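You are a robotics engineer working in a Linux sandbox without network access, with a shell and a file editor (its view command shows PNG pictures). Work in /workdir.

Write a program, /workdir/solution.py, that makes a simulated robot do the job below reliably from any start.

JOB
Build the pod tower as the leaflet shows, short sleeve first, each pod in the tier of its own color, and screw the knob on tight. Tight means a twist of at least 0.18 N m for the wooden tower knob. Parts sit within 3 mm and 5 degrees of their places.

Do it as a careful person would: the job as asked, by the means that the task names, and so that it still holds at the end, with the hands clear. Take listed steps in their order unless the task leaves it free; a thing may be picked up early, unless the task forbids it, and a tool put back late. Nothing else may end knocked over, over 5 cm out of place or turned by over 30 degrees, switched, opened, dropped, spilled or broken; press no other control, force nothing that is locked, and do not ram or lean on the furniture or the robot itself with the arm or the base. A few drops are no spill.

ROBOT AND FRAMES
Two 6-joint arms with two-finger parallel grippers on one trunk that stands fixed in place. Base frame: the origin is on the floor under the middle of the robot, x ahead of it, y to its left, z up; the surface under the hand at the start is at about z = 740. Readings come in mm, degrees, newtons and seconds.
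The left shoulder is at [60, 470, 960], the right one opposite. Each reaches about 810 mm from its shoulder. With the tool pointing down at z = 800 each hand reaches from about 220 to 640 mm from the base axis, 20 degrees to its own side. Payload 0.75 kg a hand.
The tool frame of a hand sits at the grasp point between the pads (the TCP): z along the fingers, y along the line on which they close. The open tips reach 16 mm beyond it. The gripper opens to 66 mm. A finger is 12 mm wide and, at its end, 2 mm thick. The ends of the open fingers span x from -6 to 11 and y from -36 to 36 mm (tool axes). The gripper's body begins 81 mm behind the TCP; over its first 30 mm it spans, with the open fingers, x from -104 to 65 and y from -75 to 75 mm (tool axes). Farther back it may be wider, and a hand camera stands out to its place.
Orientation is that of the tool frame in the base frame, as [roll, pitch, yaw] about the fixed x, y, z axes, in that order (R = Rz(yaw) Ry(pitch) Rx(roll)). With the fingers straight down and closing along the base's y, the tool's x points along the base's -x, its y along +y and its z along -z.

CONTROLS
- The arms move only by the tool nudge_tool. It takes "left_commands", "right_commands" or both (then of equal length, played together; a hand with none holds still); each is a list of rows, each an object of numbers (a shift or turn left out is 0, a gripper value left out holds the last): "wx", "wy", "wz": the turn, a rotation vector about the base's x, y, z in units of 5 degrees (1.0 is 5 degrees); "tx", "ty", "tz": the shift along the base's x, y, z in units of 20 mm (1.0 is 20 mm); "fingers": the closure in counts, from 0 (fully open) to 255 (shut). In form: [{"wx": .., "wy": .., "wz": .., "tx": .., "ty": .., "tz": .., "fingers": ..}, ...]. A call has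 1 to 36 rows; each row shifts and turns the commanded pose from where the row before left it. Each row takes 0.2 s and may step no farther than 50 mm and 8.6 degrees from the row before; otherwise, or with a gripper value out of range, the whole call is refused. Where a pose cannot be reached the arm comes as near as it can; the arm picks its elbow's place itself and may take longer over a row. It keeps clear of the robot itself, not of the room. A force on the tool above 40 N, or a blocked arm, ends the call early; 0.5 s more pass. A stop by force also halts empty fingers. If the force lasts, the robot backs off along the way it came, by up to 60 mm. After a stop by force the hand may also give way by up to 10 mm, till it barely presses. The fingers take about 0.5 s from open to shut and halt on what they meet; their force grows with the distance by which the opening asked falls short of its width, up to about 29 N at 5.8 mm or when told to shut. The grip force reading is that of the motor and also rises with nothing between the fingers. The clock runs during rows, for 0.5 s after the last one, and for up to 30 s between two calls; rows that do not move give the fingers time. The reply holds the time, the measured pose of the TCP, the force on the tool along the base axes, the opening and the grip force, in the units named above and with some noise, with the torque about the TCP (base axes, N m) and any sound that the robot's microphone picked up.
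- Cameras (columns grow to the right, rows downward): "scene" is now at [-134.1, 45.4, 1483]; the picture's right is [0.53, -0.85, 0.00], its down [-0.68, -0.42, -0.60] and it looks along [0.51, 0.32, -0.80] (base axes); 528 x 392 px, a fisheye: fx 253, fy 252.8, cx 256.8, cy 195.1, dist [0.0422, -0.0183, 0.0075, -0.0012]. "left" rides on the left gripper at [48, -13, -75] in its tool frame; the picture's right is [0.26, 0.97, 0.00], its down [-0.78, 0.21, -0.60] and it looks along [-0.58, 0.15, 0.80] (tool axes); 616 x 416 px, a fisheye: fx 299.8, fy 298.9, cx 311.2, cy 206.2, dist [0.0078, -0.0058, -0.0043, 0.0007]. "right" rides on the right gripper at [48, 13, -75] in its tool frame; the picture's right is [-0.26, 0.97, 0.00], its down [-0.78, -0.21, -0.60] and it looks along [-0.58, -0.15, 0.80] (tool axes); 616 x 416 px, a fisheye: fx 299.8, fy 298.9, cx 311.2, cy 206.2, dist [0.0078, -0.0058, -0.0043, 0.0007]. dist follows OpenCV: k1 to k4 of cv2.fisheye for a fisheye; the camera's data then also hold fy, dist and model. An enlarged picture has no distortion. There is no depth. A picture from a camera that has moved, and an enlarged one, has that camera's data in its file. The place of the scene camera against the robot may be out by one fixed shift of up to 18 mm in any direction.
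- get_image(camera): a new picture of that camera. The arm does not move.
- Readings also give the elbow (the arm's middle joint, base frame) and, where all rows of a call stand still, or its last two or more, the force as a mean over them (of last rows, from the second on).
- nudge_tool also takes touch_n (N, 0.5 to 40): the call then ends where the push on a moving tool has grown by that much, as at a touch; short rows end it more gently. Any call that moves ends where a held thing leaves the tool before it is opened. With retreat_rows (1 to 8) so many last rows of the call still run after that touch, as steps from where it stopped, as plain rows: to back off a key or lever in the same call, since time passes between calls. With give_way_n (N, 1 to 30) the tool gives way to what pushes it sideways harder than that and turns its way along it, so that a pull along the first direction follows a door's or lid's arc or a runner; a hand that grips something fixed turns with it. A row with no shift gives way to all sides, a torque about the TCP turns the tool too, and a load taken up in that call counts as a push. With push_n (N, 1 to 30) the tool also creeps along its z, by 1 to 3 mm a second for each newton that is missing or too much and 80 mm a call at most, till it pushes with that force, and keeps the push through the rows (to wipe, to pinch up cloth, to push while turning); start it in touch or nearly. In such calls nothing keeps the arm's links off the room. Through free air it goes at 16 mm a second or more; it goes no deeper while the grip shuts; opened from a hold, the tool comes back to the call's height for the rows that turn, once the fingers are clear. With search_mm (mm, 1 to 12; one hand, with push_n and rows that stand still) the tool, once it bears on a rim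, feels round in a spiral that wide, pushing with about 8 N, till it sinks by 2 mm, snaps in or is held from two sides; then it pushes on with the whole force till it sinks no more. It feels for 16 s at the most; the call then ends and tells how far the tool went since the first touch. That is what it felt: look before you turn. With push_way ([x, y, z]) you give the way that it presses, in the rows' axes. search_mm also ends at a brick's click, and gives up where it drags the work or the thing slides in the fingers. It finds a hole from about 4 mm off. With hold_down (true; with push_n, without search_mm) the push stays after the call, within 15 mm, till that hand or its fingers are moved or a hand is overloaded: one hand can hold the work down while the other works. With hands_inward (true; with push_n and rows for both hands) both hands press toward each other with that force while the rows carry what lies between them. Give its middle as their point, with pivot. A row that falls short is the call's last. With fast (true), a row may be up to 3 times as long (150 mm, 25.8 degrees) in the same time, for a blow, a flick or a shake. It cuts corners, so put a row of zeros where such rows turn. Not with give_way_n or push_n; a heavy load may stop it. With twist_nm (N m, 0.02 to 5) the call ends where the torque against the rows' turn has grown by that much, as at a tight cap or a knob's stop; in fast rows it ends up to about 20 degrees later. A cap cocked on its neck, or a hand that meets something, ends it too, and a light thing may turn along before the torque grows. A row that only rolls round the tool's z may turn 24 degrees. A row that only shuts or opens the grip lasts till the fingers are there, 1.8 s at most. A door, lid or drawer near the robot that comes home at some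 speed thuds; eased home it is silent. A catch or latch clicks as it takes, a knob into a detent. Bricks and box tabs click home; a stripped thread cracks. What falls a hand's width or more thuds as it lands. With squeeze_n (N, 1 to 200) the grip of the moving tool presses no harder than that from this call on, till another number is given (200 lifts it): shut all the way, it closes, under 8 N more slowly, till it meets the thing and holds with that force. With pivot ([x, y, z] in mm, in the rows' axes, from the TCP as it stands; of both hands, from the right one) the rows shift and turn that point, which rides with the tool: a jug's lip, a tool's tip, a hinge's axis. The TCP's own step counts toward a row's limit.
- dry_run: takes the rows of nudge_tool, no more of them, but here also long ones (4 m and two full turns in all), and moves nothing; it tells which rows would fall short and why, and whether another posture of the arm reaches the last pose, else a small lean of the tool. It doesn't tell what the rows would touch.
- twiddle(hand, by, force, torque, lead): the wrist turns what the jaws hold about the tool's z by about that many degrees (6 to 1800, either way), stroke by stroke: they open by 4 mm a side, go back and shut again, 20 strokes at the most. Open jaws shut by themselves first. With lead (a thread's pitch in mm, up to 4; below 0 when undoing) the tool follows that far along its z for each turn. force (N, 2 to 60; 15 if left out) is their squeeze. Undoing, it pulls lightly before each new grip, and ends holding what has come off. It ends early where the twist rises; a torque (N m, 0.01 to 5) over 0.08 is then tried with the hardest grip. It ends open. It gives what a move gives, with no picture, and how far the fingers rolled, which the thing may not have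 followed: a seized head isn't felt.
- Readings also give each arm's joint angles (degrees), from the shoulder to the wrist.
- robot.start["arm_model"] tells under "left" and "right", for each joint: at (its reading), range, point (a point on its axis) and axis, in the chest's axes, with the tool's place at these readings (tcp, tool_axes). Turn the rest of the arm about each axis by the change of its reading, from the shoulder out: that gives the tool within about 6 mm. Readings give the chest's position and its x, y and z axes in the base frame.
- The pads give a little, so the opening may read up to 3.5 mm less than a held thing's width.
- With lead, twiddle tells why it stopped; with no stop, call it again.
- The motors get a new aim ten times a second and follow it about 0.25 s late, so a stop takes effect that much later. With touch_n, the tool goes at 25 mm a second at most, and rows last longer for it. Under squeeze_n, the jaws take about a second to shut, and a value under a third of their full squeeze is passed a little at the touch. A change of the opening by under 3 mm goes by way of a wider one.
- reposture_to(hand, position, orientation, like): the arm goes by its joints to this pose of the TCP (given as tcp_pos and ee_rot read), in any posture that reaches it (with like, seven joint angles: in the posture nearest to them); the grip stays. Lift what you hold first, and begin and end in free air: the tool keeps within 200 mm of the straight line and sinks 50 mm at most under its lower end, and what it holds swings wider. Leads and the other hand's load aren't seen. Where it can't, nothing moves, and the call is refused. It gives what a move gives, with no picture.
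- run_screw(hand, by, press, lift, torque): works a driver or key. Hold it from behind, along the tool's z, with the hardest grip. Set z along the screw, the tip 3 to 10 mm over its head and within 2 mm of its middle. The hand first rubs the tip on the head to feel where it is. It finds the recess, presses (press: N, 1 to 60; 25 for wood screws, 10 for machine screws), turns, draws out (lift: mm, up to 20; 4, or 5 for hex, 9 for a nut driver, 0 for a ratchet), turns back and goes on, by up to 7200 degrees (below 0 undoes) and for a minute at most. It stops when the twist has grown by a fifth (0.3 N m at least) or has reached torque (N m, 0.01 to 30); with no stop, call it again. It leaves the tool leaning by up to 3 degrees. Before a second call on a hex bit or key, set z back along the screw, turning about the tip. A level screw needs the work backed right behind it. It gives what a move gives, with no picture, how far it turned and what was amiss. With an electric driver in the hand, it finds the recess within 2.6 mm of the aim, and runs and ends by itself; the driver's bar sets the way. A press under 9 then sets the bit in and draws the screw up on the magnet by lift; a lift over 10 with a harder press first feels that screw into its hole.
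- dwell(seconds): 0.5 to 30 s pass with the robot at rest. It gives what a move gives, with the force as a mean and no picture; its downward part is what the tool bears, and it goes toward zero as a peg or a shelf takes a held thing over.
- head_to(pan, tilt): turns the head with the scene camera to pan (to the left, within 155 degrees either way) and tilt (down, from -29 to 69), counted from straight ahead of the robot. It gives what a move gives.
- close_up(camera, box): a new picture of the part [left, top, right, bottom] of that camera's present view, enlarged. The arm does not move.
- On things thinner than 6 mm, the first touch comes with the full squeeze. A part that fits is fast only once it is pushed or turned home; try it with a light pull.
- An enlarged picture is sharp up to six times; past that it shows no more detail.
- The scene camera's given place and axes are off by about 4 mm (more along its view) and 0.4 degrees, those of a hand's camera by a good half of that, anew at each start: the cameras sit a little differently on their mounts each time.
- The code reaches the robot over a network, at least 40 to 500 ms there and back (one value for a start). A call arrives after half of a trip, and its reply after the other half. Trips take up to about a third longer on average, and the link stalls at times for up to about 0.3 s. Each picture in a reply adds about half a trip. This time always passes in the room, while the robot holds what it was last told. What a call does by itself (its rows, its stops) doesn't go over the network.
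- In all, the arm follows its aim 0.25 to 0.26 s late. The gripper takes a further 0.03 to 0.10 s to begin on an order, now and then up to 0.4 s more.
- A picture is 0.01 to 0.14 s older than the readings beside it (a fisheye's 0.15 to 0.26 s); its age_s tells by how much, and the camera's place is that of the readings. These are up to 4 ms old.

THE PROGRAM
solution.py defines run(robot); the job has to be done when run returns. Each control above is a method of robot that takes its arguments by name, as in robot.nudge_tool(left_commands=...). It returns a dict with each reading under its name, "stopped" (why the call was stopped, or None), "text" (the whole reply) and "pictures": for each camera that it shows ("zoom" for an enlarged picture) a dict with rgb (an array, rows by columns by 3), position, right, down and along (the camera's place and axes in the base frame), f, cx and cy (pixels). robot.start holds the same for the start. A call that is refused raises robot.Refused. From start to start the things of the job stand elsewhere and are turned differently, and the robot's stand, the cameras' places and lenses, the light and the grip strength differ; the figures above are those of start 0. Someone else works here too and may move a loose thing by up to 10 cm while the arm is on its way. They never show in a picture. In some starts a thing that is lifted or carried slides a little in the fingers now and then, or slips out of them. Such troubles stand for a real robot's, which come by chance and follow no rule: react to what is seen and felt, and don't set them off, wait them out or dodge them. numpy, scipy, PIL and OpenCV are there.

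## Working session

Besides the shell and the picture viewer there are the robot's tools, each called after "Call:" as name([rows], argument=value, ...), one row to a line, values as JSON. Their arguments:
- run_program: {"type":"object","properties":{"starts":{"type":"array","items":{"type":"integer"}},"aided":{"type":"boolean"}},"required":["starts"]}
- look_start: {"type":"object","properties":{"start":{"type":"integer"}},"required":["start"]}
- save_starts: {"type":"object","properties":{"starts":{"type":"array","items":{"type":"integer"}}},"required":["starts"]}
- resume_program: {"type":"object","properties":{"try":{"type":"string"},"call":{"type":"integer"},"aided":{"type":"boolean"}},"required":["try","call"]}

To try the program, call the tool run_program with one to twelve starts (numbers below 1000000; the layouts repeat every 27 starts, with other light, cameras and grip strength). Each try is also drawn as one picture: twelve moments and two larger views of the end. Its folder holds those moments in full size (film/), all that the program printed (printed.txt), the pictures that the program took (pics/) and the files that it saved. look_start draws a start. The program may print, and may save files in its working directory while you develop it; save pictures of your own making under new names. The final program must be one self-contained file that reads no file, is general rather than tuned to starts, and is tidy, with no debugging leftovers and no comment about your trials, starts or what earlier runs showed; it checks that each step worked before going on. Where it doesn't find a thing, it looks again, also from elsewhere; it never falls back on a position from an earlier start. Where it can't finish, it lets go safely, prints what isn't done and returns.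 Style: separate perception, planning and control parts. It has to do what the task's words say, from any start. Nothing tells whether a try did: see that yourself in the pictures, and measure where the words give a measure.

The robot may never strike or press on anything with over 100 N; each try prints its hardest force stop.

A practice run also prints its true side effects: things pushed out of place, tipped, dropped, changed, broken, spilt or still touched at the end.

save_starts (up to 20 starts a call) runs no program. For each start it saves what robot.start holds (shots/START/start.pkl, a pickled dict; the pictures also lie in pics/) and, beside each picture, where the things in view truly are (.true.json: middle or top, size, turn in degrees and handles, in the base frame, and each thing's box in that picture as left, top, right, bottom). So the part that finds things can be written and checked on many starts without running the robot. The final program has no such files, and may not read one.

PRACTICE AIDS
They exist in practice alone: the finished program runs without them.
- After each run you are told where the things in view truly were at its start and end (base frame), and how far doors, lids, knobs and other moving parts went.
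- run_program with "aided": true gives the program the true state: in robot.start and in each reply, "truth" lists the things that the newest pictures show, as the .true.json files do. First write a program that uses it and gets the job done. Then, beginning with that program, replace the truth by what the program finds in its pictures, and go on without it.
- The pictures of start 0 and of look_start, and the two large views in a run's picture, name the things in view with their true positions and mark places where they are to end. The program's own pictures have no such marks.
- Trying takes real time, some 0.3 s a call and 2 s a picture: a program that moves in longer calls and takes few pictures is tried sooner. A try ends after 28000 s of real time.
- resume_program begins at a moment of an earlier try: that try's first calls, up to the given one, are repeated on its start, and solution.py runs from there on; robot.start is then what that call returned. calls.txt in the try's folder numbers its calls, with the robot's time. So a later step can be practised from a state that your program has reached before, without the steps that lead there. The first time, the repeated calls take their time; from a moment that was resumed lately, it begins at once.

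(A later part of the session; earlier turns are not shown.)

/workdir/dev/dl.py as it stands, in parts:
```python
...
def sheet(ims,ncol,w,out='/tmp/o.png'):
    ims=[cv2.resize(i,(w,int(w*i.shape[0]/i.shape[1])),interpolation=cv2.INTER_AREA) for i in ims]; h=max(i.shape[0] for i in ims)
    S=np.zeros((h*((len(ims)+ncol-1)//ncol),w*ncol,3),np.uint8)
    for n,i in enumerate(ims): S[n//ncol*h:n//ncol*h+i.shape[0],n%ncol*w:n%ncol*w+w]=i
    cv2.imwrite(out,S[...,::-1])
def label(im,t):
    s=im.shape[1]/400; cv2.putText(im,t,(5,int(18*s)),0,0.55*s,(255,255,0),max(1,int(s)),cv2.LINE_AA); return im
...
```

```bash
cd /workdir && cat dev/dbg.py
```

```text
# ---------------- development wrapper ----------------
import pickle, time, traceback, os
np.set_printoptions(precision=1, suppress=True, linewidth=220)
NM={'pod tower foot':'foot','short spacer sleeve':'short sleeve','long spacer sleeve':'long sleeve','red tower tier':'red tier','green tower tier':'green tier','dark roast pod':'red pod','decaf pod':'green pod','brass ferrule':'ferrule','wooden tower knob':'knob'}
class D: fresh=False; fumble=None; fumbles=0; n=0; t=0; truth={}; f=None; depth=0; b=None; last=None; dumps=0; t0=time.time()
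def log(*a):
    if D.f is None: D.f=open('log.txt','w')
    print('%4d %5.0f '%(D.n,D.t)+'  '*D.depth+' '.join(str(x) for x in a),file=D.f,flush=True)
class Proxy:
    def __init__(s,r): s.r=r; s.start=r.start; s.Refused=r.Refused; D.last=r.start
    def __getattr__(s,name):
        f=getattr(s.r,name)
        def g(**kw):
            drop=False
            if name=='nudge_tool' and D.fumble is not None and D.b:
                key=[k for k in kw if k.endswith('_commands')][0]; rows=kw[key]; arm=D.b.arms[key[:-9]]
                if arm.load and len(rows)>6 and len(kw)==1:
                    if D.fumble<len(rows):
                        k=min(D.fumble,29); rows=[dict(x) for x in rows[:k+2]]; rows[k]['fingers']=float(max(0,255*(1-(held_width(arm.load)+22)/66)))
                        kw={key:rows+[{'tx':0.}]*3+[{'fingers':255.}]}; drop=True; D.fumble=None
                    else: D.fumble-=len(rows)
            try: r=f(**kw)
            except s.r.Refused as e:
                log('REFUSED',name,e); raise
            if D.t>LIMIT: raise Stuck('dev time limit')
            D.n+=1; D.t=r.get('t',D.t); D.last=r
            if 'truth' in r and r.get('pictures'): D.truth=r['truth']
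            if drop: r['stopped']='FUMBLE at %s'%np.array(r[arm.hand+'_tcp_pos'])
            if r.get('stopped'): log('STOP',r['stopped'])
            for k in r:
                if 'reach' in k or 'sound' in k or 'heard' in k: log('NOTE',k,r[k])
            return r
        return g
def tr(kind,near):
    c=[t for t in (D.truth or []) if NM.get(t['name'])==kind]
    if not c: return None
    return min(c,key=lambda t:norm(np.array(t['centre'])-near))
def cmp(part):
    t=tr(part.kind,part.middle)
    if t is None: return ''
    d=part.middle-np.array(t['centre'])
    if part.kind=='foot': d[2]=0
    if part.kind=='foot': d=(part.pose.to_world([0,0,POST_TOP])-[*t['centre'][:2],909])
    return 'err %s'%d+(' yaw %.1f'%wrap(part.pose.yaw-t['yaw'],90) if part.shape.square else '')+(' lean %.1f/%.0f'%(part.pose.lean,t.get('tilt',0)) if part.pose.lean>0.5 or t.get('tilt') else '')
def show(x):
    if isinstance(x,Arm): return x.hand
    if isinstance(x,Part): return '%s@%s'%(x.kind,x.pose.p)
    if isinstance(x,Pose): return 'P%s t%.0f'%(x.p,180-x.lean)
    if isinstance(x,Transfer): return 'T(%s tilt%.0f cost%.1f %s)'%(show(x.part)+' ENDWISE'*bool(held_endwise(x.part.at(x.grip.inv()))),180-(x.part.pose@x.grip).lean,x.cost,show(x.placing))
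    if isinstance(x,Placing): return 'Pl(%s %s %s rel%d)'%(x.hand,x.seat.on,x.goal.p,x.release)
    if isinstance(x,Site): return 'Site(%s %s %s)'%(x.pose.p,x.hand,[p.kind for p in x.blockers])
    if isinstance(x,(list,tuple)): return '['+' '.join(show(y) for y in x[:4])+']'
    if isinstance(x,(float,np.floating)): return '%.2f'%x
    if isinstance(x,np.ndarray) and x.size<9: return str(x)
    if isinstance(x,(str,int,bool,np.bool_,type(None))): return str(x)
    return type(x).__name__
def trace(owner,name,after=None,enter=True):
    f=getattr(owner,name) if owner else globals()[name]
    def g(*a,**k):
        args=a[1:] if owner and owner is not Arm else a
        head=name+' '+(' '.join(show(x) for x in args) if enter else show(args[1]) if name=='sight_part' else '')
        if enter: log(head)
        D.depth+=1; c=time.process_time()
        try: r=f(*a,**k)
        finally: D.depth-=1
        t=after and after(a,r); c=time.process_time()-c
        if t is not None and t is not False and t is not np.False_: log('=>' if enter else head+' =>',t,'(%.0fs)'%c if c>2 else '')
        return r
    if owner: setattr(owner,name,g)
    else: globals()[name]=g
def dump(name,obj):
    pickle.dump(obj,open('%s_%04d.pkl'%(name,D.n),'wb'))
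def lite(v): return (v.camera,[(p.kind,p.pose,None if p.kind!='fingers' else p.shape) for p in v.screens])
def flat(parts): return [(p.kind,p.pose) for p in parts]
def after_survey(a,r):
    b=a[0]; w=b.world
    s='tower %d loose %d missing %s'%(len(w.tower),len(w.loose),w.missing(b.loads))
    if D.truth and w.tower:
        s+=' | foot '+cmp(w.foot)+' skews %s'%['%.1f/%s'%(w.skew(p),tr(p.kind,p.middle) and tr('foot',p.middle) and wrap(tr(p.kind,p.middle)['yaw']-tr('foot',p.middle)['yaw'],90)) for p in w.tower[1:] if p.shape.square]
        bad=[(p.kind,cmp(p)) for p in w.loose if tr(p.kind,p.middle) and norm(p.middle-tr(p.kind,p.middle)['centre'])>10]
        if bad: s+=' | BAD %s'%bad
        for k in set(w.missing(b.loads)): s+=' | TRUE %s %s'%(k,[(t['centre'],t.get('tilt')) for t in D.truth if NM.get(t['name'])==k and all(norm(p.middle-t['centre'])>12 for p in w.parts if p.kind==k)])
        s+=''.join(' | FALLEN %s lean %.0f'%(show(p),p.pose.lean) for p in w.loose if p.pose.lean>5 or w.perched(p))+' change %d'%np.sum(b.change)*bool(np.sum(b.change))
    save_state(b)
    return s
def save_state(b):
    w=b.world
    st=dict(n=D.n,models={h:a.model.__dict__ for h,a in b.arms.items()},corr=b.eyes.correction,tower=flat(w.tower),loose=flat(w.loose),table=np.packbits(w.table),shape=w.table.shape,
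        strangers=w.strangers,scene=b.surveyed[0].camera,truth=D.truth,clutter=(w.clutter/20).astype(np.uint8),loads={h:(a.load and (a.load.kind,a.load.pose)) for h,a in b.arms.items()},
        misc={k:v for k,v in b.__dict__.items() if isinstance(v,(int,float,bool,np.bool_))})
    import gzip; gzip.open('state_%04d.pkl.gz'%D.n,'wb',compresslevel=1).write(pickle.dumps(plain(st)))
def plain(x):
    if isinstance(x,Pose): return ('POSE',x.p,x.R)
    if isinstance(x,Part): return ('PART',x.kind,plain(x.pose),[s.corners for s in x.shape.solids] if x.kind=='fingers' else None)
    if isinstance(x,Camera): return ('CAM',plain(x.__dict__))
    if isinstance(x,Sight): return ('VIEW',plain(x.camera),plain(x.screens))
    if isinstance(x,World): return ('WORLD',x.table,(x.clutter/20).astype(np.uint8),plain(x.tower),plain(x.loose))
    if isinstance(x,dict): return {k:plain(v) for k,v in x.items()}
    if isinstance(x,list): return [plain(v) for v in x]
    if isinstance(x,tuple): return tuple(plain(v) for v in x)
    return x
def unplain(x):
    if isinstance(x,tuple) and x and isinstance(x[0],str):
        if x[0]=='POSE': return Pose(x[1],x[2])
        if x[0]=='PART':
            if x[3] is None: return Part(x[1],unplain(x[2]))
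            return fingers_at(unplain(x[2]),2*abs(x[3][0][:,1]).min()-(len(x[3])>2))
        if x[0]=='CAM':
            c=Camera.__new__(Camera); c.__dict__.update(unplain(x[1])); return c
        if x[0]=='VIEW': return View(unplain(x[1]),unplain(x[2]))
        if x[0]=='WORLD': return World(x[1],x[2].astype(np.float32)*20,x[2]>0,unplain(x[3]),unplain(x[4]))
    if isinstance(x,dict): return {k:unplain(v) for k,v in x.items()}
    if isinstance(x,list): return [unplain(v) for v in x]
    if isinstance(x,tuple): return tuple(unplain(v) for v in x)
    return x
def keep(name,a,r):
    if KEEP: pickle.dump(plain((a,r,D.truth)),open('%s_%04d.pkl'%(name,D.n),'wb'))
    return ''
AIMED={}; FUMBLE={}; MAXF=5; LIMIT=2200; KEEP=True; MOVES=[]
def install():
    for n in ('pick','place','drag','turn_knob','seek','resume_knob','catch_thread'):
        if hasattr(Builder,n): trace(Builder,n)
    trace(Builder,'survey',after_survey,False); trace(Builder,'set_up',after_survey,False)
    for n in ('stroke','tighten'): trace(Builder,n,lambda a,r:'%s twist %.2f q5 %.0f z %.1f'%(r,a[1].twist,a[1].q[5],a[1].tool.p[2]),False)
    trace(Arm,'settle',lambda a,r:'%s miss %s'%(r,-a[0].miss(a[1],a[2])),False)
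    trace(Arm,'glide',lambda a,r:'%s miss %s'%(r,-a[0].miss(a[1],a[2])),False)
    trace(Arm,'lower',lambda a,r:'%s miss %s F %s'%(r,a[0].tool.p-a[1].p,a[0].reply[a[0].hand+'_ft_force']),False)
    trace(Arm,'fingers',lambda a,r:a[1]==0 and a[0].opening,False)
    trace(None,'choose_site',lambda a,r:show(r),False)
    trace(None,'sight_part',lambda a,r:'%.2f moved %s %s'%(r[1],r[0].pose.p-a[1].pose.p,cmp(r[0]))+keep('part',a,r),False)
    trace(None,'sight_load',lambda a,r:'%.2f moved %s turned %s %s'%(r[1],r[0].middle-a[2].middle,turn_of(r[0].pose.R@a[2].pose.R.T),cmp(r[0].moved(a[1])))+keep('load',a,r),False)
    trace(None,'sight_tower',lambda a,r:'%.2f tip moved %s yaw %.1f %s'%(r[1],r[0].to_world(a[1].tip)-a[1].tip,r[0].yaw,cmp(a[2].moved(r[0])))+keep('tower',a,r),False)
    trace(None,'seating',lambda a,r:r[1]>0.4 and '%.2f moved %s yaw %.1f %s'%(r[1],r[0].pose.p-a[2].pose.p,wrap(r[0].pose.yaw-a[2].pose.yaw,90),cmp(r[0])),False)
    pk=Builder.pick
    def pick(s,plan):
        D.fumble=None; fresh=plan.part.pose.lean<5 and not s.world.perched(plan.part); pk(s,plan)
        rng=np.random.default_rng(int(abs(s.arms['left'].q[0])*1e4+D.n))
        if rng.random()<FUMBLE.get(plan.part.kind.split()[-1],0) and plan.part.pose.lean<5 and D.fumbles<MAXF: D.fumble=int(rng.integers(2,45)); D.fumbles+=1
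        D.fresh=fresh
    Builder.pick=pick
    pl=Builder.place
    def place(s,placing):
        arm=s.arms[placing.hand]; rng=np.random.default_rng(int(abs(s.arms['left'].q[0])*1e4+D.n))
        if D.fresh and rng.random()<AIMED.get(arm.load.kind.split()[-1],0) and D.fumbles<MAXF and s.setbacks==0:
            for _ in range(60):
                ts=[p for p in s.world.parts if p.shape.square]+[s.world.foot]*2+[s.world.parts[rng.integers(len(s.world.parts))]]
                t=ts[rng.integers(len(ts))]; mid=arm.load.moved(arm.tool).middle
                tool=arm.tool.shifted((t.middle+[*rng.uniform(-1,1,2)*(t.shape.radius*0.55),0]-mid)*[1,1,0]); need=rng.uniform(9,25)
                while s.planner.room.leeway(tool,arm.opening+22,arm.load)<need and tool.p[2]<1100: tool=tool.shifted(5*UP)
                if s.planner.strain(arm.hand,tool)<3:
                    D.fumbles+=1; s.travel(arm,arm.model.joints(tool)); log('FUMBLE over',show(t),'from',arm.load.moved(arm.tool).middle)
                    arm.fingers(min(66,arm.load.shape.width+22)); arm.fingers(0); s.require(arm,True,''); break
        D.fresh=False
        return pl(s,placing)
    Builder.place=place
    trace(None,'find_stray',lambda a,r:'%.2f %s %s places %d'%(r[1],show(r[0]),cmp(r[0]),len(a[2]))+keep('stray',a,r),False); trace(Builder,'inspect')
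    for n in ('plan_nearing','plan_making_room','plan_standing','plan_moving_out','plan_setting_down'): trace(None,n,lambda a,r:show(r),False)
    trace(Builder,'square_up'); trace(Builder,'doubt'); trace(Arm,'haul',lambda a,r:'miss %s'%(a[0].tool.p-a[1].p),False)
    fo=Arm.follow
    def follow(s,path,rest=0,contact=False,**o):
        if not np.isfinite(path).all(): log('NAN PATH'); return False
        q0=s.q; _,aim,slack=s.rows_along(path); r=fo(s,path,rest,contact,**o)
        if len(path)==1 and contact and rest==2 or len(path)==0: log('creep q5 %.1f twist %.2f'%(s.q[5],s.twist))
        MOVES.append((D.n,s.hand,q0,np.array(path),aim,slack,s.q,contact,s.load and s.load.kind,rest,r,s.reply[s.hand+'_ft_force'],s.reply[s.hand+'_ft_torque'])); return r
    Arm.follow=follow
    init=Builder.__init__
    def new(s,*a): init(s,*a); D.b=s
    Builder.__init__=new
    si=Setback.__init__
    def sinit(s,*a): si(s,*a); log('SETBACK',*a)
    Setback.__init__=sinit
def load_state(b,path):
    import gzip; st=unplain(pickle.loads(gzip.open(path).read())); D.n=st['n']
    for h,a in b.arms.items():
        a.model.__dict__.update(st['models'][h]); a.load=st['loads'][h] and Part(*st['loads'][h])
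    b.eyes.correction=st['corr']; b.__dict__.update(st['misc'])
    b.believe(World(np.unpackbits(st['table'])[:np.prod(st['shape'])].reshape(st['shape'])>0,st['clutter'].astype(np.float32)*20,st.get('strangers',st['clutter']>0),[Part(*p) for p in st['tower']],[Part(*p) for p in st['loose']]))
    return st
RESUME=None
_run=run
def run(robot):
    install()
    if RESUME:
        def set_up(b): b.eyes.face_table(); load_state(b,RESUME); b.surveyed=b.eyes.scene(),b.world
        Builder.set_up=set_up
    try: _run(Proxy(robot))
    except Exception:
        log(traceback.format_exc()); print(traceback.format_exc()[-700:])
    pickle.dump(MOVES,open('moves.pkl','wb'))
    import resource; log('END real %.0f cpu %.0f mem %d'%(time.time()-D.t0,time.process_time(),resource.getrusage(0).ru_maxrss//1024))
```

```bash
cd /workdir && ls runs/040_start205/pics/*.png | sed 's/.*\///' | sort -n | awk -F_ '$1>430 && $1<570' | tr '\n' ' '; echo; sed -n '400,490p' runs/040_start205/calls.txt | awk '{printf "%s:%s:%s ",$1,$2,substr($4,1,5)}'; grep -h -B14 "could not get the ferrule" runs/03[6-9]_*/log.txt | cut -c1-170 | head -70
```

```text
431_zoom.png 432_zoom.png 433_zoom.png 438_right.png 444_zoom.png 446_zoom.png 448_zoom.png 456_zoom.png 458_zoom.png 460_zoom.png 473_zoom.png 474_zoom.png 475_zoom.png 477_zoom.png 479_zoom.png 481_zoom.png 495_zoom.png 503_zoom.png 504_zoom.png 505_zoom.png 508_left.png 515_zoom.png 517_zoom.png 519_zoom.png 526_zoom.png 532_zoom.png 533_zoom.png 534_zoom.png 537_left.png 543_zoom.png 545_zoom.png 547_zoom.png 552_zoom.png 556_zoom.png 561_left.png 
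400:863.4:close 401:865.6:nudge 402:866.5:nudge 403:867.4:nudge 404:868.4:nudge 405:869.8:nudge 406:870.9:nudge 407:872.1:nudge 408:872.3:close 409:874.1:nudge 410:874.3:close 411:875.8:nudge 412:876.0:close 413:878.1:nudge 414:879.1:nudge 415:880.0:nudge 416:881.0:nudge 417:881.9:nudge 418:882.8:nudge 419:885.0:nudge 420:887.1:nudge 421:889.5:nudge 422:890.6:nudge 423:896.1:nudge 424:896.3:close 425:896.6:close 426:896.9:close 427:904.3:nudge 428:904.5:close 429:907.1:nudge 430:907.4:close 431:908.9:nudge 432:909.1:close 433:911.1:nudge 434:912.0:nudge 435:913.0:nudge 436:913.9:nudge 437:914.8:nudge 438:915.8:nudge 439:916.7:nudge 440:917.7:nudge 441:918.8:nudge 442:921.0:nudge 443:923.4:nudge 444:924.5:nudge 445:929.7:nudge 446:929.9:close 447:933.1:nudge 448:935.7:nudge 449:936.9:nudge 450:938.0:nudge 451:940.1:nudge 452:946.2:nudge 453:946.4:close 454:946.8:close 455:947.1:close 456:950.4:nudge 457:957.4:nudge 458:957.6:get_i 459:960.2:nudge 460:961.3:nudge 461:962.5:nudge 462:964.6:nudge 463:972.6:nudge 464:974.1:nudge 465:974.3:close 466:977.2:nudge 467:977.4:close 468:980.5:nudge 469:980.7:close 470:982.5:nudge 471:983.5:nudge 472:984.4:nudge 473:985.3:nudge 474:987.4:nudge 475:987.7:close 476:990.4:nudge 477:991.4:nudge 478:992.5:nudge 479:994.6:nudge 480:1002.5:nudge 481:1002.8:close 482:1003.0:close 483:1003.4:close 484:1006.7:nudge 485:1012.6:nudge 486:1012.8:get_i 487:1015.4:nudge 488:1016.6:nudge 489:1018.3:nudge 490:1020.4:nudge  432   933 survey  => tower 13 loose 2 missing [] | foot err [ 2.6 -2.3 -0. ] yaw -0.9 skews ['3.0/1.0', '-1.0/-1.0'] (2s)
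 432   933 square_up left P[331.5  33.2 786.9] t30 [0.8 0.5 0. ]
 435   944   sight_tower  => 0.59 tip moved [-0.8 -1.2  1.1] yaw 0.6 err [ 1.8 -3.5  1.1] yaw -0.4 
 437   948   settle  => True miss [ 0.2 -0.2 -0.8] 
 443   961 survey  => tower 13 loose 2 missing [] | foot err [ 2.7 -2.2 -0. ] yaw -0.9 skews ['2.5/1.0', '-1.7/-2.0'] (2s)
 443   961 pick T(ferrule@[ 393.1 -113.7  740. ] tilt30 cost0.3 Pl(right post [390.7  71.8 884. ] rel0))
 446   972   sight_part ferrule@[ 393.1 -113.7  740. ] => 0.90 moved [-1.   0.5 -1.8] err [-0.9 -2.2 -1.8] 
 448   976   settle  => True miss [-0.1  0.1  0. ] 
 449   978   fingers  => 26.9 
 450   980 place Pl(right post [390.7  71.8 884. ] rel0)
 456   991   sight_load  => 0.97 moved [ 0.  -0.4 -2.7] turned [ 0.   1.7 -0. ] err [ 2.1 -2.7  0.7] lean 2.0/0 
 456   991   sight_tower  => 0.79 tip moved [-1.7 -0.9  1.8] yaw -0.2 err [ 0.9 -3.2  1.8] yaw -1.0 lean 1.4/0 
 464  1001   glide  => True miss [ 0.3  0.4 -2.8] 
 467  1007   lower  => False miss [2.2 2.4 4.9] F [-3.6, -6.2, 9.7] 
 467  1007   SETBACK could not get the ferrule over the stud
--
 460  1122   lower  => True miss [0.3 0.1 0.6] F [1.1, 0.7, 1.8] 
 463  1126   glide  => True miss [ 0.3 -0.   0.5] 
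 470  1136   seating  => 0.87 moved [ 0.2 -0.2  0.4] yaw 0.0 err [-0.1  2.  -0.6] 
 470  1136 survey  => tower 13 loose 2 missing [] | foot err [-0.9  2.4 -0. ] yaw 0.4 skews ['1.8/2.0', '-0.1/0.0'] 
 470  1136 pick T(ferrule@[ 400.8 -273.7  740. ] tilt30 cost0.2 Pl(right post [390.1  80.4 884. ] rel0))
 473  1148   sight_part ferrule@[ 400.8 -273.7  740. ] => 0.95 moved [ 0.1 -1.7 -2.2] err [ 1.9  0.5 -2.2] 
 483  1161   settle  => True miss [-0.2 -1.3 -1.6] 
 484  1163   fingers  => 26.6 
 485  1165 place Pl(right post [390.1  80.4 884. ] rel0)
 491  1178   sight_load  => 0.84 moved [-1.  -0.8  2.1] turned [ 0.2 -3.4 -0. ] err [ 1.5  7.  -2.8] lean 3.0/1 
 491  1178   sight_tower  => 0.79 tip moved [-0.5  0.   2.3] yaw 0.2 err [-1.3  2.4  2.3] yaw 0.6 
 496  1185   glide  => True miss [-0.6 -0.  -2.7] 
 497  1187   lower  => True miss [0.6 0.5 4. ] F [0.2, 0.2, 1.7] 
 498  1187   sight_load  => 0.96 moved [ 2.2  0.1 -4. ] turned [-0.   5.3  0. ] err [-0.3  2.9 -0.1] lean 4.4/3 
 498  1187   SETBACK could not get the ferrule over the stud
--
 567  1358   fingers  => 25.2 
 568  1360 place Pl(right post [368.6  76.3 884. ] rel0)
 569  1363   STOP FUMBLE at [468.6 -76.8 967.2]
 570  1365   SETBACK the ferrule slipped out of the fingers
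 574  1370 survey  => tower 13 loose 2 missing [] | foot err [-4.4  0.3  0. ] yaw 0.3 skews ['-0.8/0.0', '0.7/1.0'] | FALLEN ferrule@[ 573.3 -172.4  754. ] lean 90 change
 574  1370 pick T(ferrule@[ 573.3 -172.4  754. ] tilt30 cost1.6 Pl(right post [368.6  76.3 884. ] rel3))
 578  1385   sight_part ferrule@[ 573.3 -172.4  754. ] => 0.67 moved [ 1.8 -1.  -1.2] err [-6.4 -1.4 -0.2] lean 90.0/90 
 581  1391   settle  => True miss [-0.3  0.8 -0.9] 
 582  1392   fingers  => 25.1 
 583  1394 place Pl(right post [368.6  76.3 884. ] rel3)
 590  1410   sight_load  => 0.68 moved [-0.4  0.1 -1.1] turned [ 0.1 -1.8 -0.2] err [-4.  -1.5  0.5] lean 2.2/1 
 590  1410   sight_tower  => 0.73 tip moved [-1.9 -0.1  0.9] yaw -0.2 err [-6.2  0.2  0.9] yaw 0.1 
 595  1418   glide  => True miss [ 0.3 -0.1 -0.6] 
 598  1426   lower  => False miss [1.1 0.5 6.8] F [-4.2, -9.0, 9.8] 
 598  1426   SETBACK could not get the ferrule over the stud
```

```bash
cd /workdir && cat > /tmp/s1.py <<'EOF'
exec(open('/workdir/dev/dl.py').read())
r='/workdir/runs/040_start205/pics/'
ims=[]
for n in (444,446,448,456,458,460,477,479,481,495,515,517,519,526):
    im=cv2.imread(r+'%d_zoom.png'%n)[...,::-1].copy(); im=np.clip((im/255.)**0.7*255,0,255).astype(np.uint8)
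    ims.append(label(im,str(n)))
print([i.shape for i in ims])
sheet(ims,4,380)
EOF
python /tmp/s1.py; grep -n "def sight_tower" -A48 dev/src/45_world.py; grep -n "def sight_load" -A32 dev/src/45_world.py
```

```text
[(616, 616, 3), (616, 616, 3), (616, 616, 3), (616, 616, 3), (616, 616, 3), (616, 616, 3), (616, 616, 3), (616, 616, 3), (616, 616, 3), (616, 616, 3), (616, 616, 3), (616, 616, 3), (616, 616, 3), (616, 616, 3)]
252:def sight_tower(views, world, bearer):
253-    """The motion that takes the foot or a tier to where a hand's camera sees it, and how well the tower matches."""
254-    motion = best_motion(views, world.tower, [Pose()], flat_shifts(6, 1.5), 1.2)
255-    top = Pose(motion.to_world(bearer.pose.to_world([0, 0, bearer.shape.height])))
256-    shifted = [part.moved(motion) for part in world.tower]
257-    finer, share = fit(views, shifted, top, (3, 3, 2, 0.5, 0.5, 1.5), (2.0, 1.5, 1.0))
258-    motion, layer = finer @ motion, layer_of(bearer, world.tower)
259-    views = [view.behind(part.moved(motion) for part in world.tower if part not in layer) for view in views]
260-    finer, _ = fit(views, [part.moved(motion) for part in layer], top, (1, 1, 1, 0.3, 0.3, 1.5), (1.2, 0.8, 0.6))
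261-    return finer @ motion, share
262-
263-
264-class Eyes:
265-    """Takes the pictures."""
266-
267-    def __init__(self, robot):
268-        self.robot = robot
269-        self.lenses = {hand: Camera(robot.get_image(camera=hand)["pictures"][hand]) for hand in HANDS}
270-        self.correction = Pose()
271-        self.tiles = []
272-
273-    def _enlarged(self, name, camera, middle, half):
274-        corner = np.clip(middle - half, 0, camera.size - 2 * half).astype(int).tolist()
275-        reply = self.robot.close_up(camera=name, box=corner + [c + 2 * half for c in corner])
276-        return Camera(reply["pictures"]["zoom"])
277-
278-    def face_table(self):
279-        self.robot.head_to(pan=0, tilt=48)
280-        self.robot.dwell(seconds=0.5)
281-        self.tiles = [Camera(self.robot.get_image(camera="scene")["pictures"]["scene"])]
282-
283-    def scene(self, anew=True):
284-        """The whole table as a mosaic of the scene camera's enlarged pictures."""
285-        whole = self.tiles[0]
286-        if anew:
287-            middles = whole.project(lattice([480], (-430, 0, 430), [TABLE]))
288-            self.tiles[1:] = [self._enlarged("scene", whole, middle, 72) for middle in middles]
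289-        return View(mosaic([tile.at(self.correction @ tile.told) for tile in self.tiles]))
290-
291-    def hand(self, arm, focus=None):
292-        """What a hand's camera sees, enlarged about the points of focus if there are any."""
293-        if focus is None:
294-            camera = Camera(self.robot.get_image(camera=arm.hand)["pictures"][arm.hand])
295-        else:
296-            lens = self.lenses[arm.hand].at(arm.tool @ arm.model.mount)
297-            pixels = np.clip(lens.project(focus), 0, lens.size)
298-            half = int(np.clip(np.ptp(pixels, axis=0).max() / 2 + 30, 60, 150))
299-            camera = self._enlarged(arm.hand, lens, (pixels.min(0) + pixels.max(0)) / 2, half)
300-        return View(arm.model.locate(camera), [fingers_at(arm.tool, arm.opening)])
230:def sight_load(view, tool, load):
231-    """The held part in the tool's frame, which it may have slid or swung in, and how well it matches."""
232-    pads, part = tool @ Pose(PADS), load.moved(tool)
233-    expected, options = max(view.share_in_sight(part), 0.1), []
234-    sides = () if held_endwise(load) else (-1, 1)
235-    near, far = ([(nudge(pads, [0, 0, 0, 0, side * angle, 0]), 12) for angle in angles for side in sides]
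236-                 for angles in ((5, 10, 16, 23, 31), range(40, 91, 10)))
237-    spins = [(nudge(part.pose, [0, 0, 0, 0, 0, angle]), 3) for angle in range(-32, 33, 7) if load.shape.square]
238-    for guesses in ([(Pose(), reach) for reach in (0, 3, 12)] + near + spins, far):
239-        for swing, reach in guesses:
240-            steps = np.arange(-reach, reach + 1.0)
241-            seen = part.moved(best_motion([view], [part], [swing], lattice(steps, [0], steps) @ tool.R.T, 1.0))
242-            motion, share = fit([view], [seen], pads, (2, 0.7, 2, 1, 4, 1), (2.0, 1.2, 0.8, 0.6))
243-            seen = seen.moved(motion)
244-            share *= min(1.0, 0.15 + view.share_in_sight(seen) / expected)
245-            change = norm(seen.middle - part.middle) + norm(turn_of(seen.pose.R @ part.pose.R.T))
246-            options.append((share - min(0.003 * change, 0.12), seen.moved(tool.inv()), share))
247-        if max(share for _, _, share in options) > SURE_MATCH:
248-            break
249-    return max(options, key=lambda option: option[0])[1:]
250-
251-
252-def sight_tower(views, world, bearer):
253-    """The motion that takes the foot or a tier to where a hand's camera sees it, and how well the tower matches."""
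254-    motion = best_motion(views, world.tower, [Pose()], flat_shifts(6, 1.5), 1.2)
255-    top = Pose(motion.to_world(bearer.pose.to_world([0, 0, bearer.shape.height])))
256-    shifted = [part.moved(motion) for part in world.tower]
257-    finer, share = fit(views, shifted, top, (3, 3, 2, 0.5, 0.5, 1.5), (2.0, 1.5, 1.0))
258-    motion, layer = finer @ motion, layer_of(bearer, world.tower)
259-    views = [view.behind(part.moved(motion) for part in world.tower if part not in layer) for view in views]
260-    finer, _ = fit(views, [part.moved(motion) for part in layer], top, (1, 1, 1, 0.3, 0.3, 1.5), (1.2, 0.8, 0.6))
261-    return finer @ motion, share
262-
```

View /tmp/o.png

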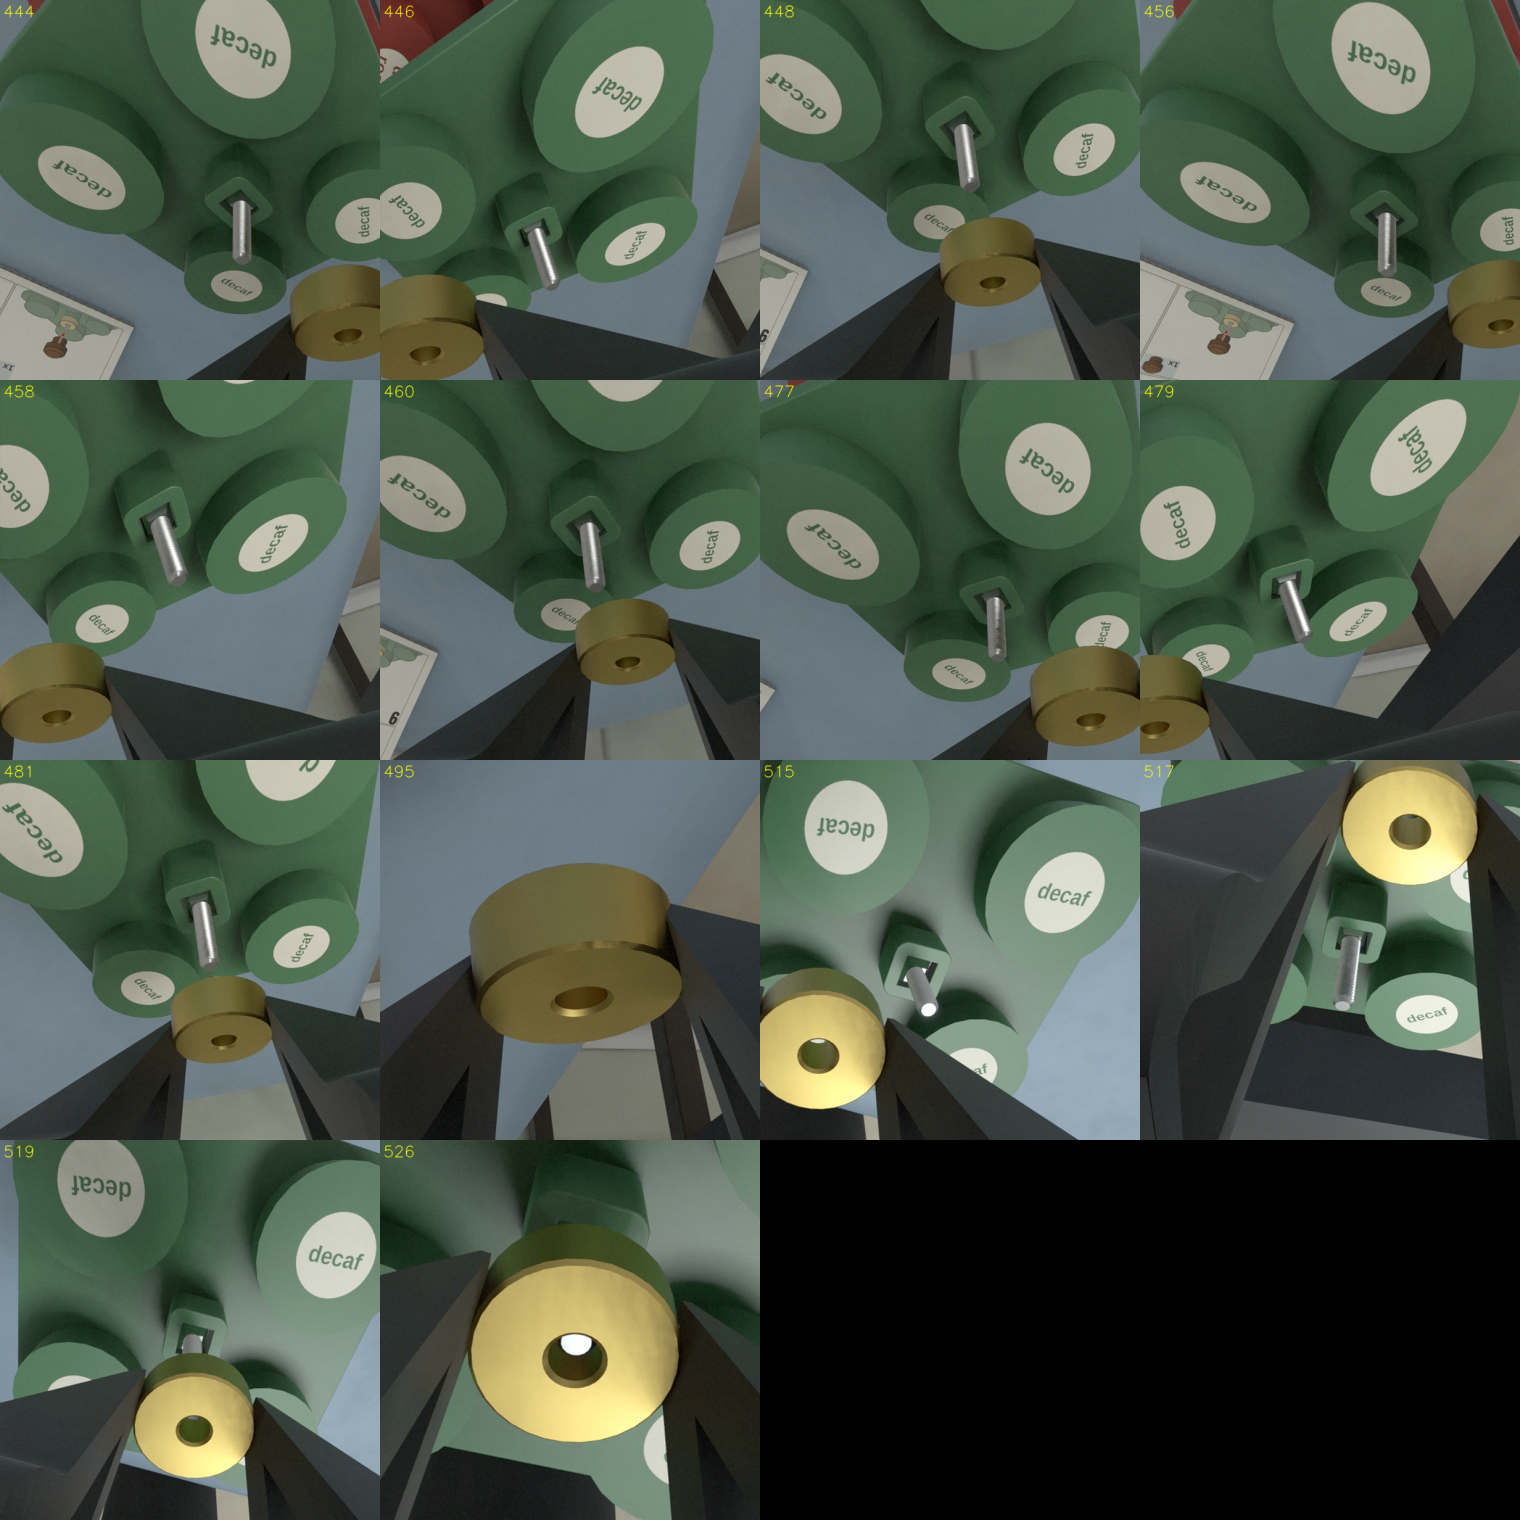

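```bash
cd /workdir && cat dev/lib.py; sed -n 1,140p dev/src/20_parts.py
```

```text
import glob,pickle,sys,time
for f in sorted(glob.glob('/workdir/dev/src/*.py')): exec(compile(open(f).read(),f,'exec'))
np.set_printoptions(precision=2,suppress=True,linewidth=200)

# ======================================================================================
# Shapes of the parts and of the gripper
# ======================================================================================


def rounded_square(half, corner, z, count=48):
    """Points round a square with rounded corners."""
    along = np.linspace(-1, 1, count // 4 - 2) * (half - corner)
    arc = np.radians([30, 60])
    side = np.r_[np.stack([np.full_like(along, half), along], 1),
                 half - corner + corner * np.stack([np.cos(arc), np.sin(arc)], 1)]
    side = np.c_[side, np.full(len(side), float(z))]
    return np.concatenate([side @ rz(a).T for a in (0, 90, 180, 270)])


def lattice(*axes):
    """All points with coordinates from the given lists."""
    return np.array(list(itertools.product(*axes)), float)


class Solid:
    """A convex body, given by its corners."""

    def __init__(self, corners):
        self.corners = np.asarray(corners, float)
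        self.planes = np.unique(ConvexHull(self.corners).equations.round(5), axis=0)

    def hides(self, points, eye, margin):
        """Which of the points the body, grown by the margin, hides from the eye."""
        outside = points @ self.planes[:, :3].T + self.planes[:, 3] - margin
        rate = (eye - points) @ self.planes[:, :3].T
        share = -outside / np.where(abs(rate) < 1e-9, 1e-9, rate)
        enter = np.where(rate < 0, share, 0).max(1)
        leave = np.where(rate >= 0, share, 1).min(1)
        return np.maximum(enter, 0) < leave


class Shape:
    """A part's body and the edges that show in pictures; its origin is the middle of its underside.

    The fingers take it at the height pinch, where it is width wide; aim tells how exactly it has to
    meet the stud. A square part looks the same every 90 degrees, a two-way part also upside down.
    """

    def __init__(self, paint, height, radius, pinch=0.0, width=0.0, aim=0.5, square=False, two_way=False):
        self.paint, self.height, self.radius, self.aim = paint, height, radius, aim
        self.pinch, self.width, self.square, self.two_way = pinch, width, square, two_way
        self.solids, self.cones, self.curves, self.spots = [], [], [], {}

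    def loop(self, points):
        self.curves.append((points, unit(np.roll(points, -1, 0) - np.roll(points, 1, 0))))
        return self

    def rim(self, radius, z, centre=(0, 0), count=32):
        return self.loop(ring(radius, z, min(count, int(4 * radius))) + [*centre, 0])

    def cone(self, r0, z0, r1, z1, lower=True, upper=True):
        self.solids.append(Solid(np.r_[ring(r0, z0, 20), ring(r1, z1, 20)]))
        self.cones.append((r0, z0, r1, z1))
        for radius, z, sharp in ((r0, z0, lower), (r1, z1, upper)):
            if sharp:
                self.rim(radius, z)
        return self

    def slab(self, half, corner, z0, z1, count=48):
        self.solids.append(Solid(np.r_[rounded_square(half, corner, z0, 16), rounded_square(half, corner, z1, 16)]))
        return self.loop(rounded_square(half, corner, z0, count)).loop(rounded_square(half, corner, z1, count))

    def post(self, half, z0, z1):
        self.solids.append(Solid(lattice((-half, half), (-half, half), (z0, z1))))
        for x, y in lattice((-half, half), (-half, half)):
            self.curves.append((np.linspace([x, y, z0 + 2], [x, y, z1 - 2], 16), np.tile(UP, (16, 1))))
        return self

    def showing(self, paint, *points):
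        """Names points of the surface that bear the paint."""
        self.spots[paint] = np.concatenate(points)
        return self

    @property
    def corners(self):
        return np.concatenate([solid.corners for solid in self.solids])

    @property
    def cloud(self):
        """Points all through the body."""
        outline, middle = np.concatenate([points[::2] for points, _ in self.curves]), self.height / 2 * UP
        return np.concatenate([outline * [share, share, 1] for share in (1, 0.7, 0.4, 0.1)] + [[middle]])

    def hides(self, points, eye, margin):
        return np.any([solid.hides(points, eye, margin) for solid in self.solids], axis=0)

    def edges(self, eye):
        """Points of the edges and outlines that an eye sees, with their directions; fewer where they crowd."""
        curves = list(self.curves)
        for r0, z0, r1, z1 in self.cones:
            cosine = (r0 - (r0 - r1) / (z1 - z0) * (eye[2] - z0)) / max(norm(eye[:2]), 1e-6)
            shares = np.linspace(0, 1, min(int(z1 - z0) // 2, 14) + 2)[1:-1, None]
            for sign in (1, -1) if abs(cosine) < 1 else ():
                out = rz(heading(eye) + sign * np.degrees(np.arccos(cosine)))[:, 0]
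                low, high = r0 * out + z0 * UP, r1 * out + z1 * UP
                curves.append((low + shares * (high - low), np.tile(unit(high - low), (len(shares), 1))))
        points, tangents = (np.concatenate(column) for column in zip(*curves))
        seen = ~self.hides(points, eye, -0.4)
        rays = unit(points[seen] - eye)
        seen[seen] = np.tril(rays @ rays.T > np.cos(1.5 / norm(eye)), -1).sum(1) < 2
        return points[seen], tangents[seen]

    def flips(self):
        """The turns, end over end, after which it looks the same."""
        return [Pose(), Pose([0, 0, self.height], ry(180))][:1 + self.two_way]

    def rests(self):
        """The ways in which it can lie on a level, with its middle over the origin; upright first."""
        rests = [Pose()]
        if not self.square:
            outline = np.unique([(side * r, z) for r0, z0, r1, z1 in self.cones
                                 for r, z in ((r0, z0), (r1, z1)) for side in (1, -1)], axis=0)
            hull = ConvexHull(outline)
            for ends, (out, up, offset) in zip(hull.simplices, hull.equations):
                wide = norm(outline[ends[0]] - outline[ends[1]]) > 6
                if wide and (out > 0.01 or (up > 0.99 and not self.two_way)):
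                    axes = ry(90 + np.degrees(np.arctan2(up, out)))
                    rests.append(Pose([-axes[0, 2] * self.height / 2, 0, -offset], axes))
        return rests


HOLES = 34.0 * np.array([[1, 1], [-1, 1], [-1, -1], [1, -1]])
FOOT_PLATE, TIER_PLATE, TIER_HALF, POD_BODY, POST_TOP = 14.0, 5.0, 61.0, 28.0, 169.0


def sleeve_shape(length):
    shape = Shape("steel", length, 10.5, length - 13, 21, aim=1.2, two_way=True)
    shape.cone(10.5, 0.2, 10.5, length - 0.2).rim(6.9, length - 0.4).rim(6.9, 0.4)
    shape.showing("steel", ring(10.5, 6, 10), ring(10.5, length - 6, 10))
    return shape.showing("dark", ring(3, 0, 8), ring(3, length, 8))


def tier_shape(paint):
```

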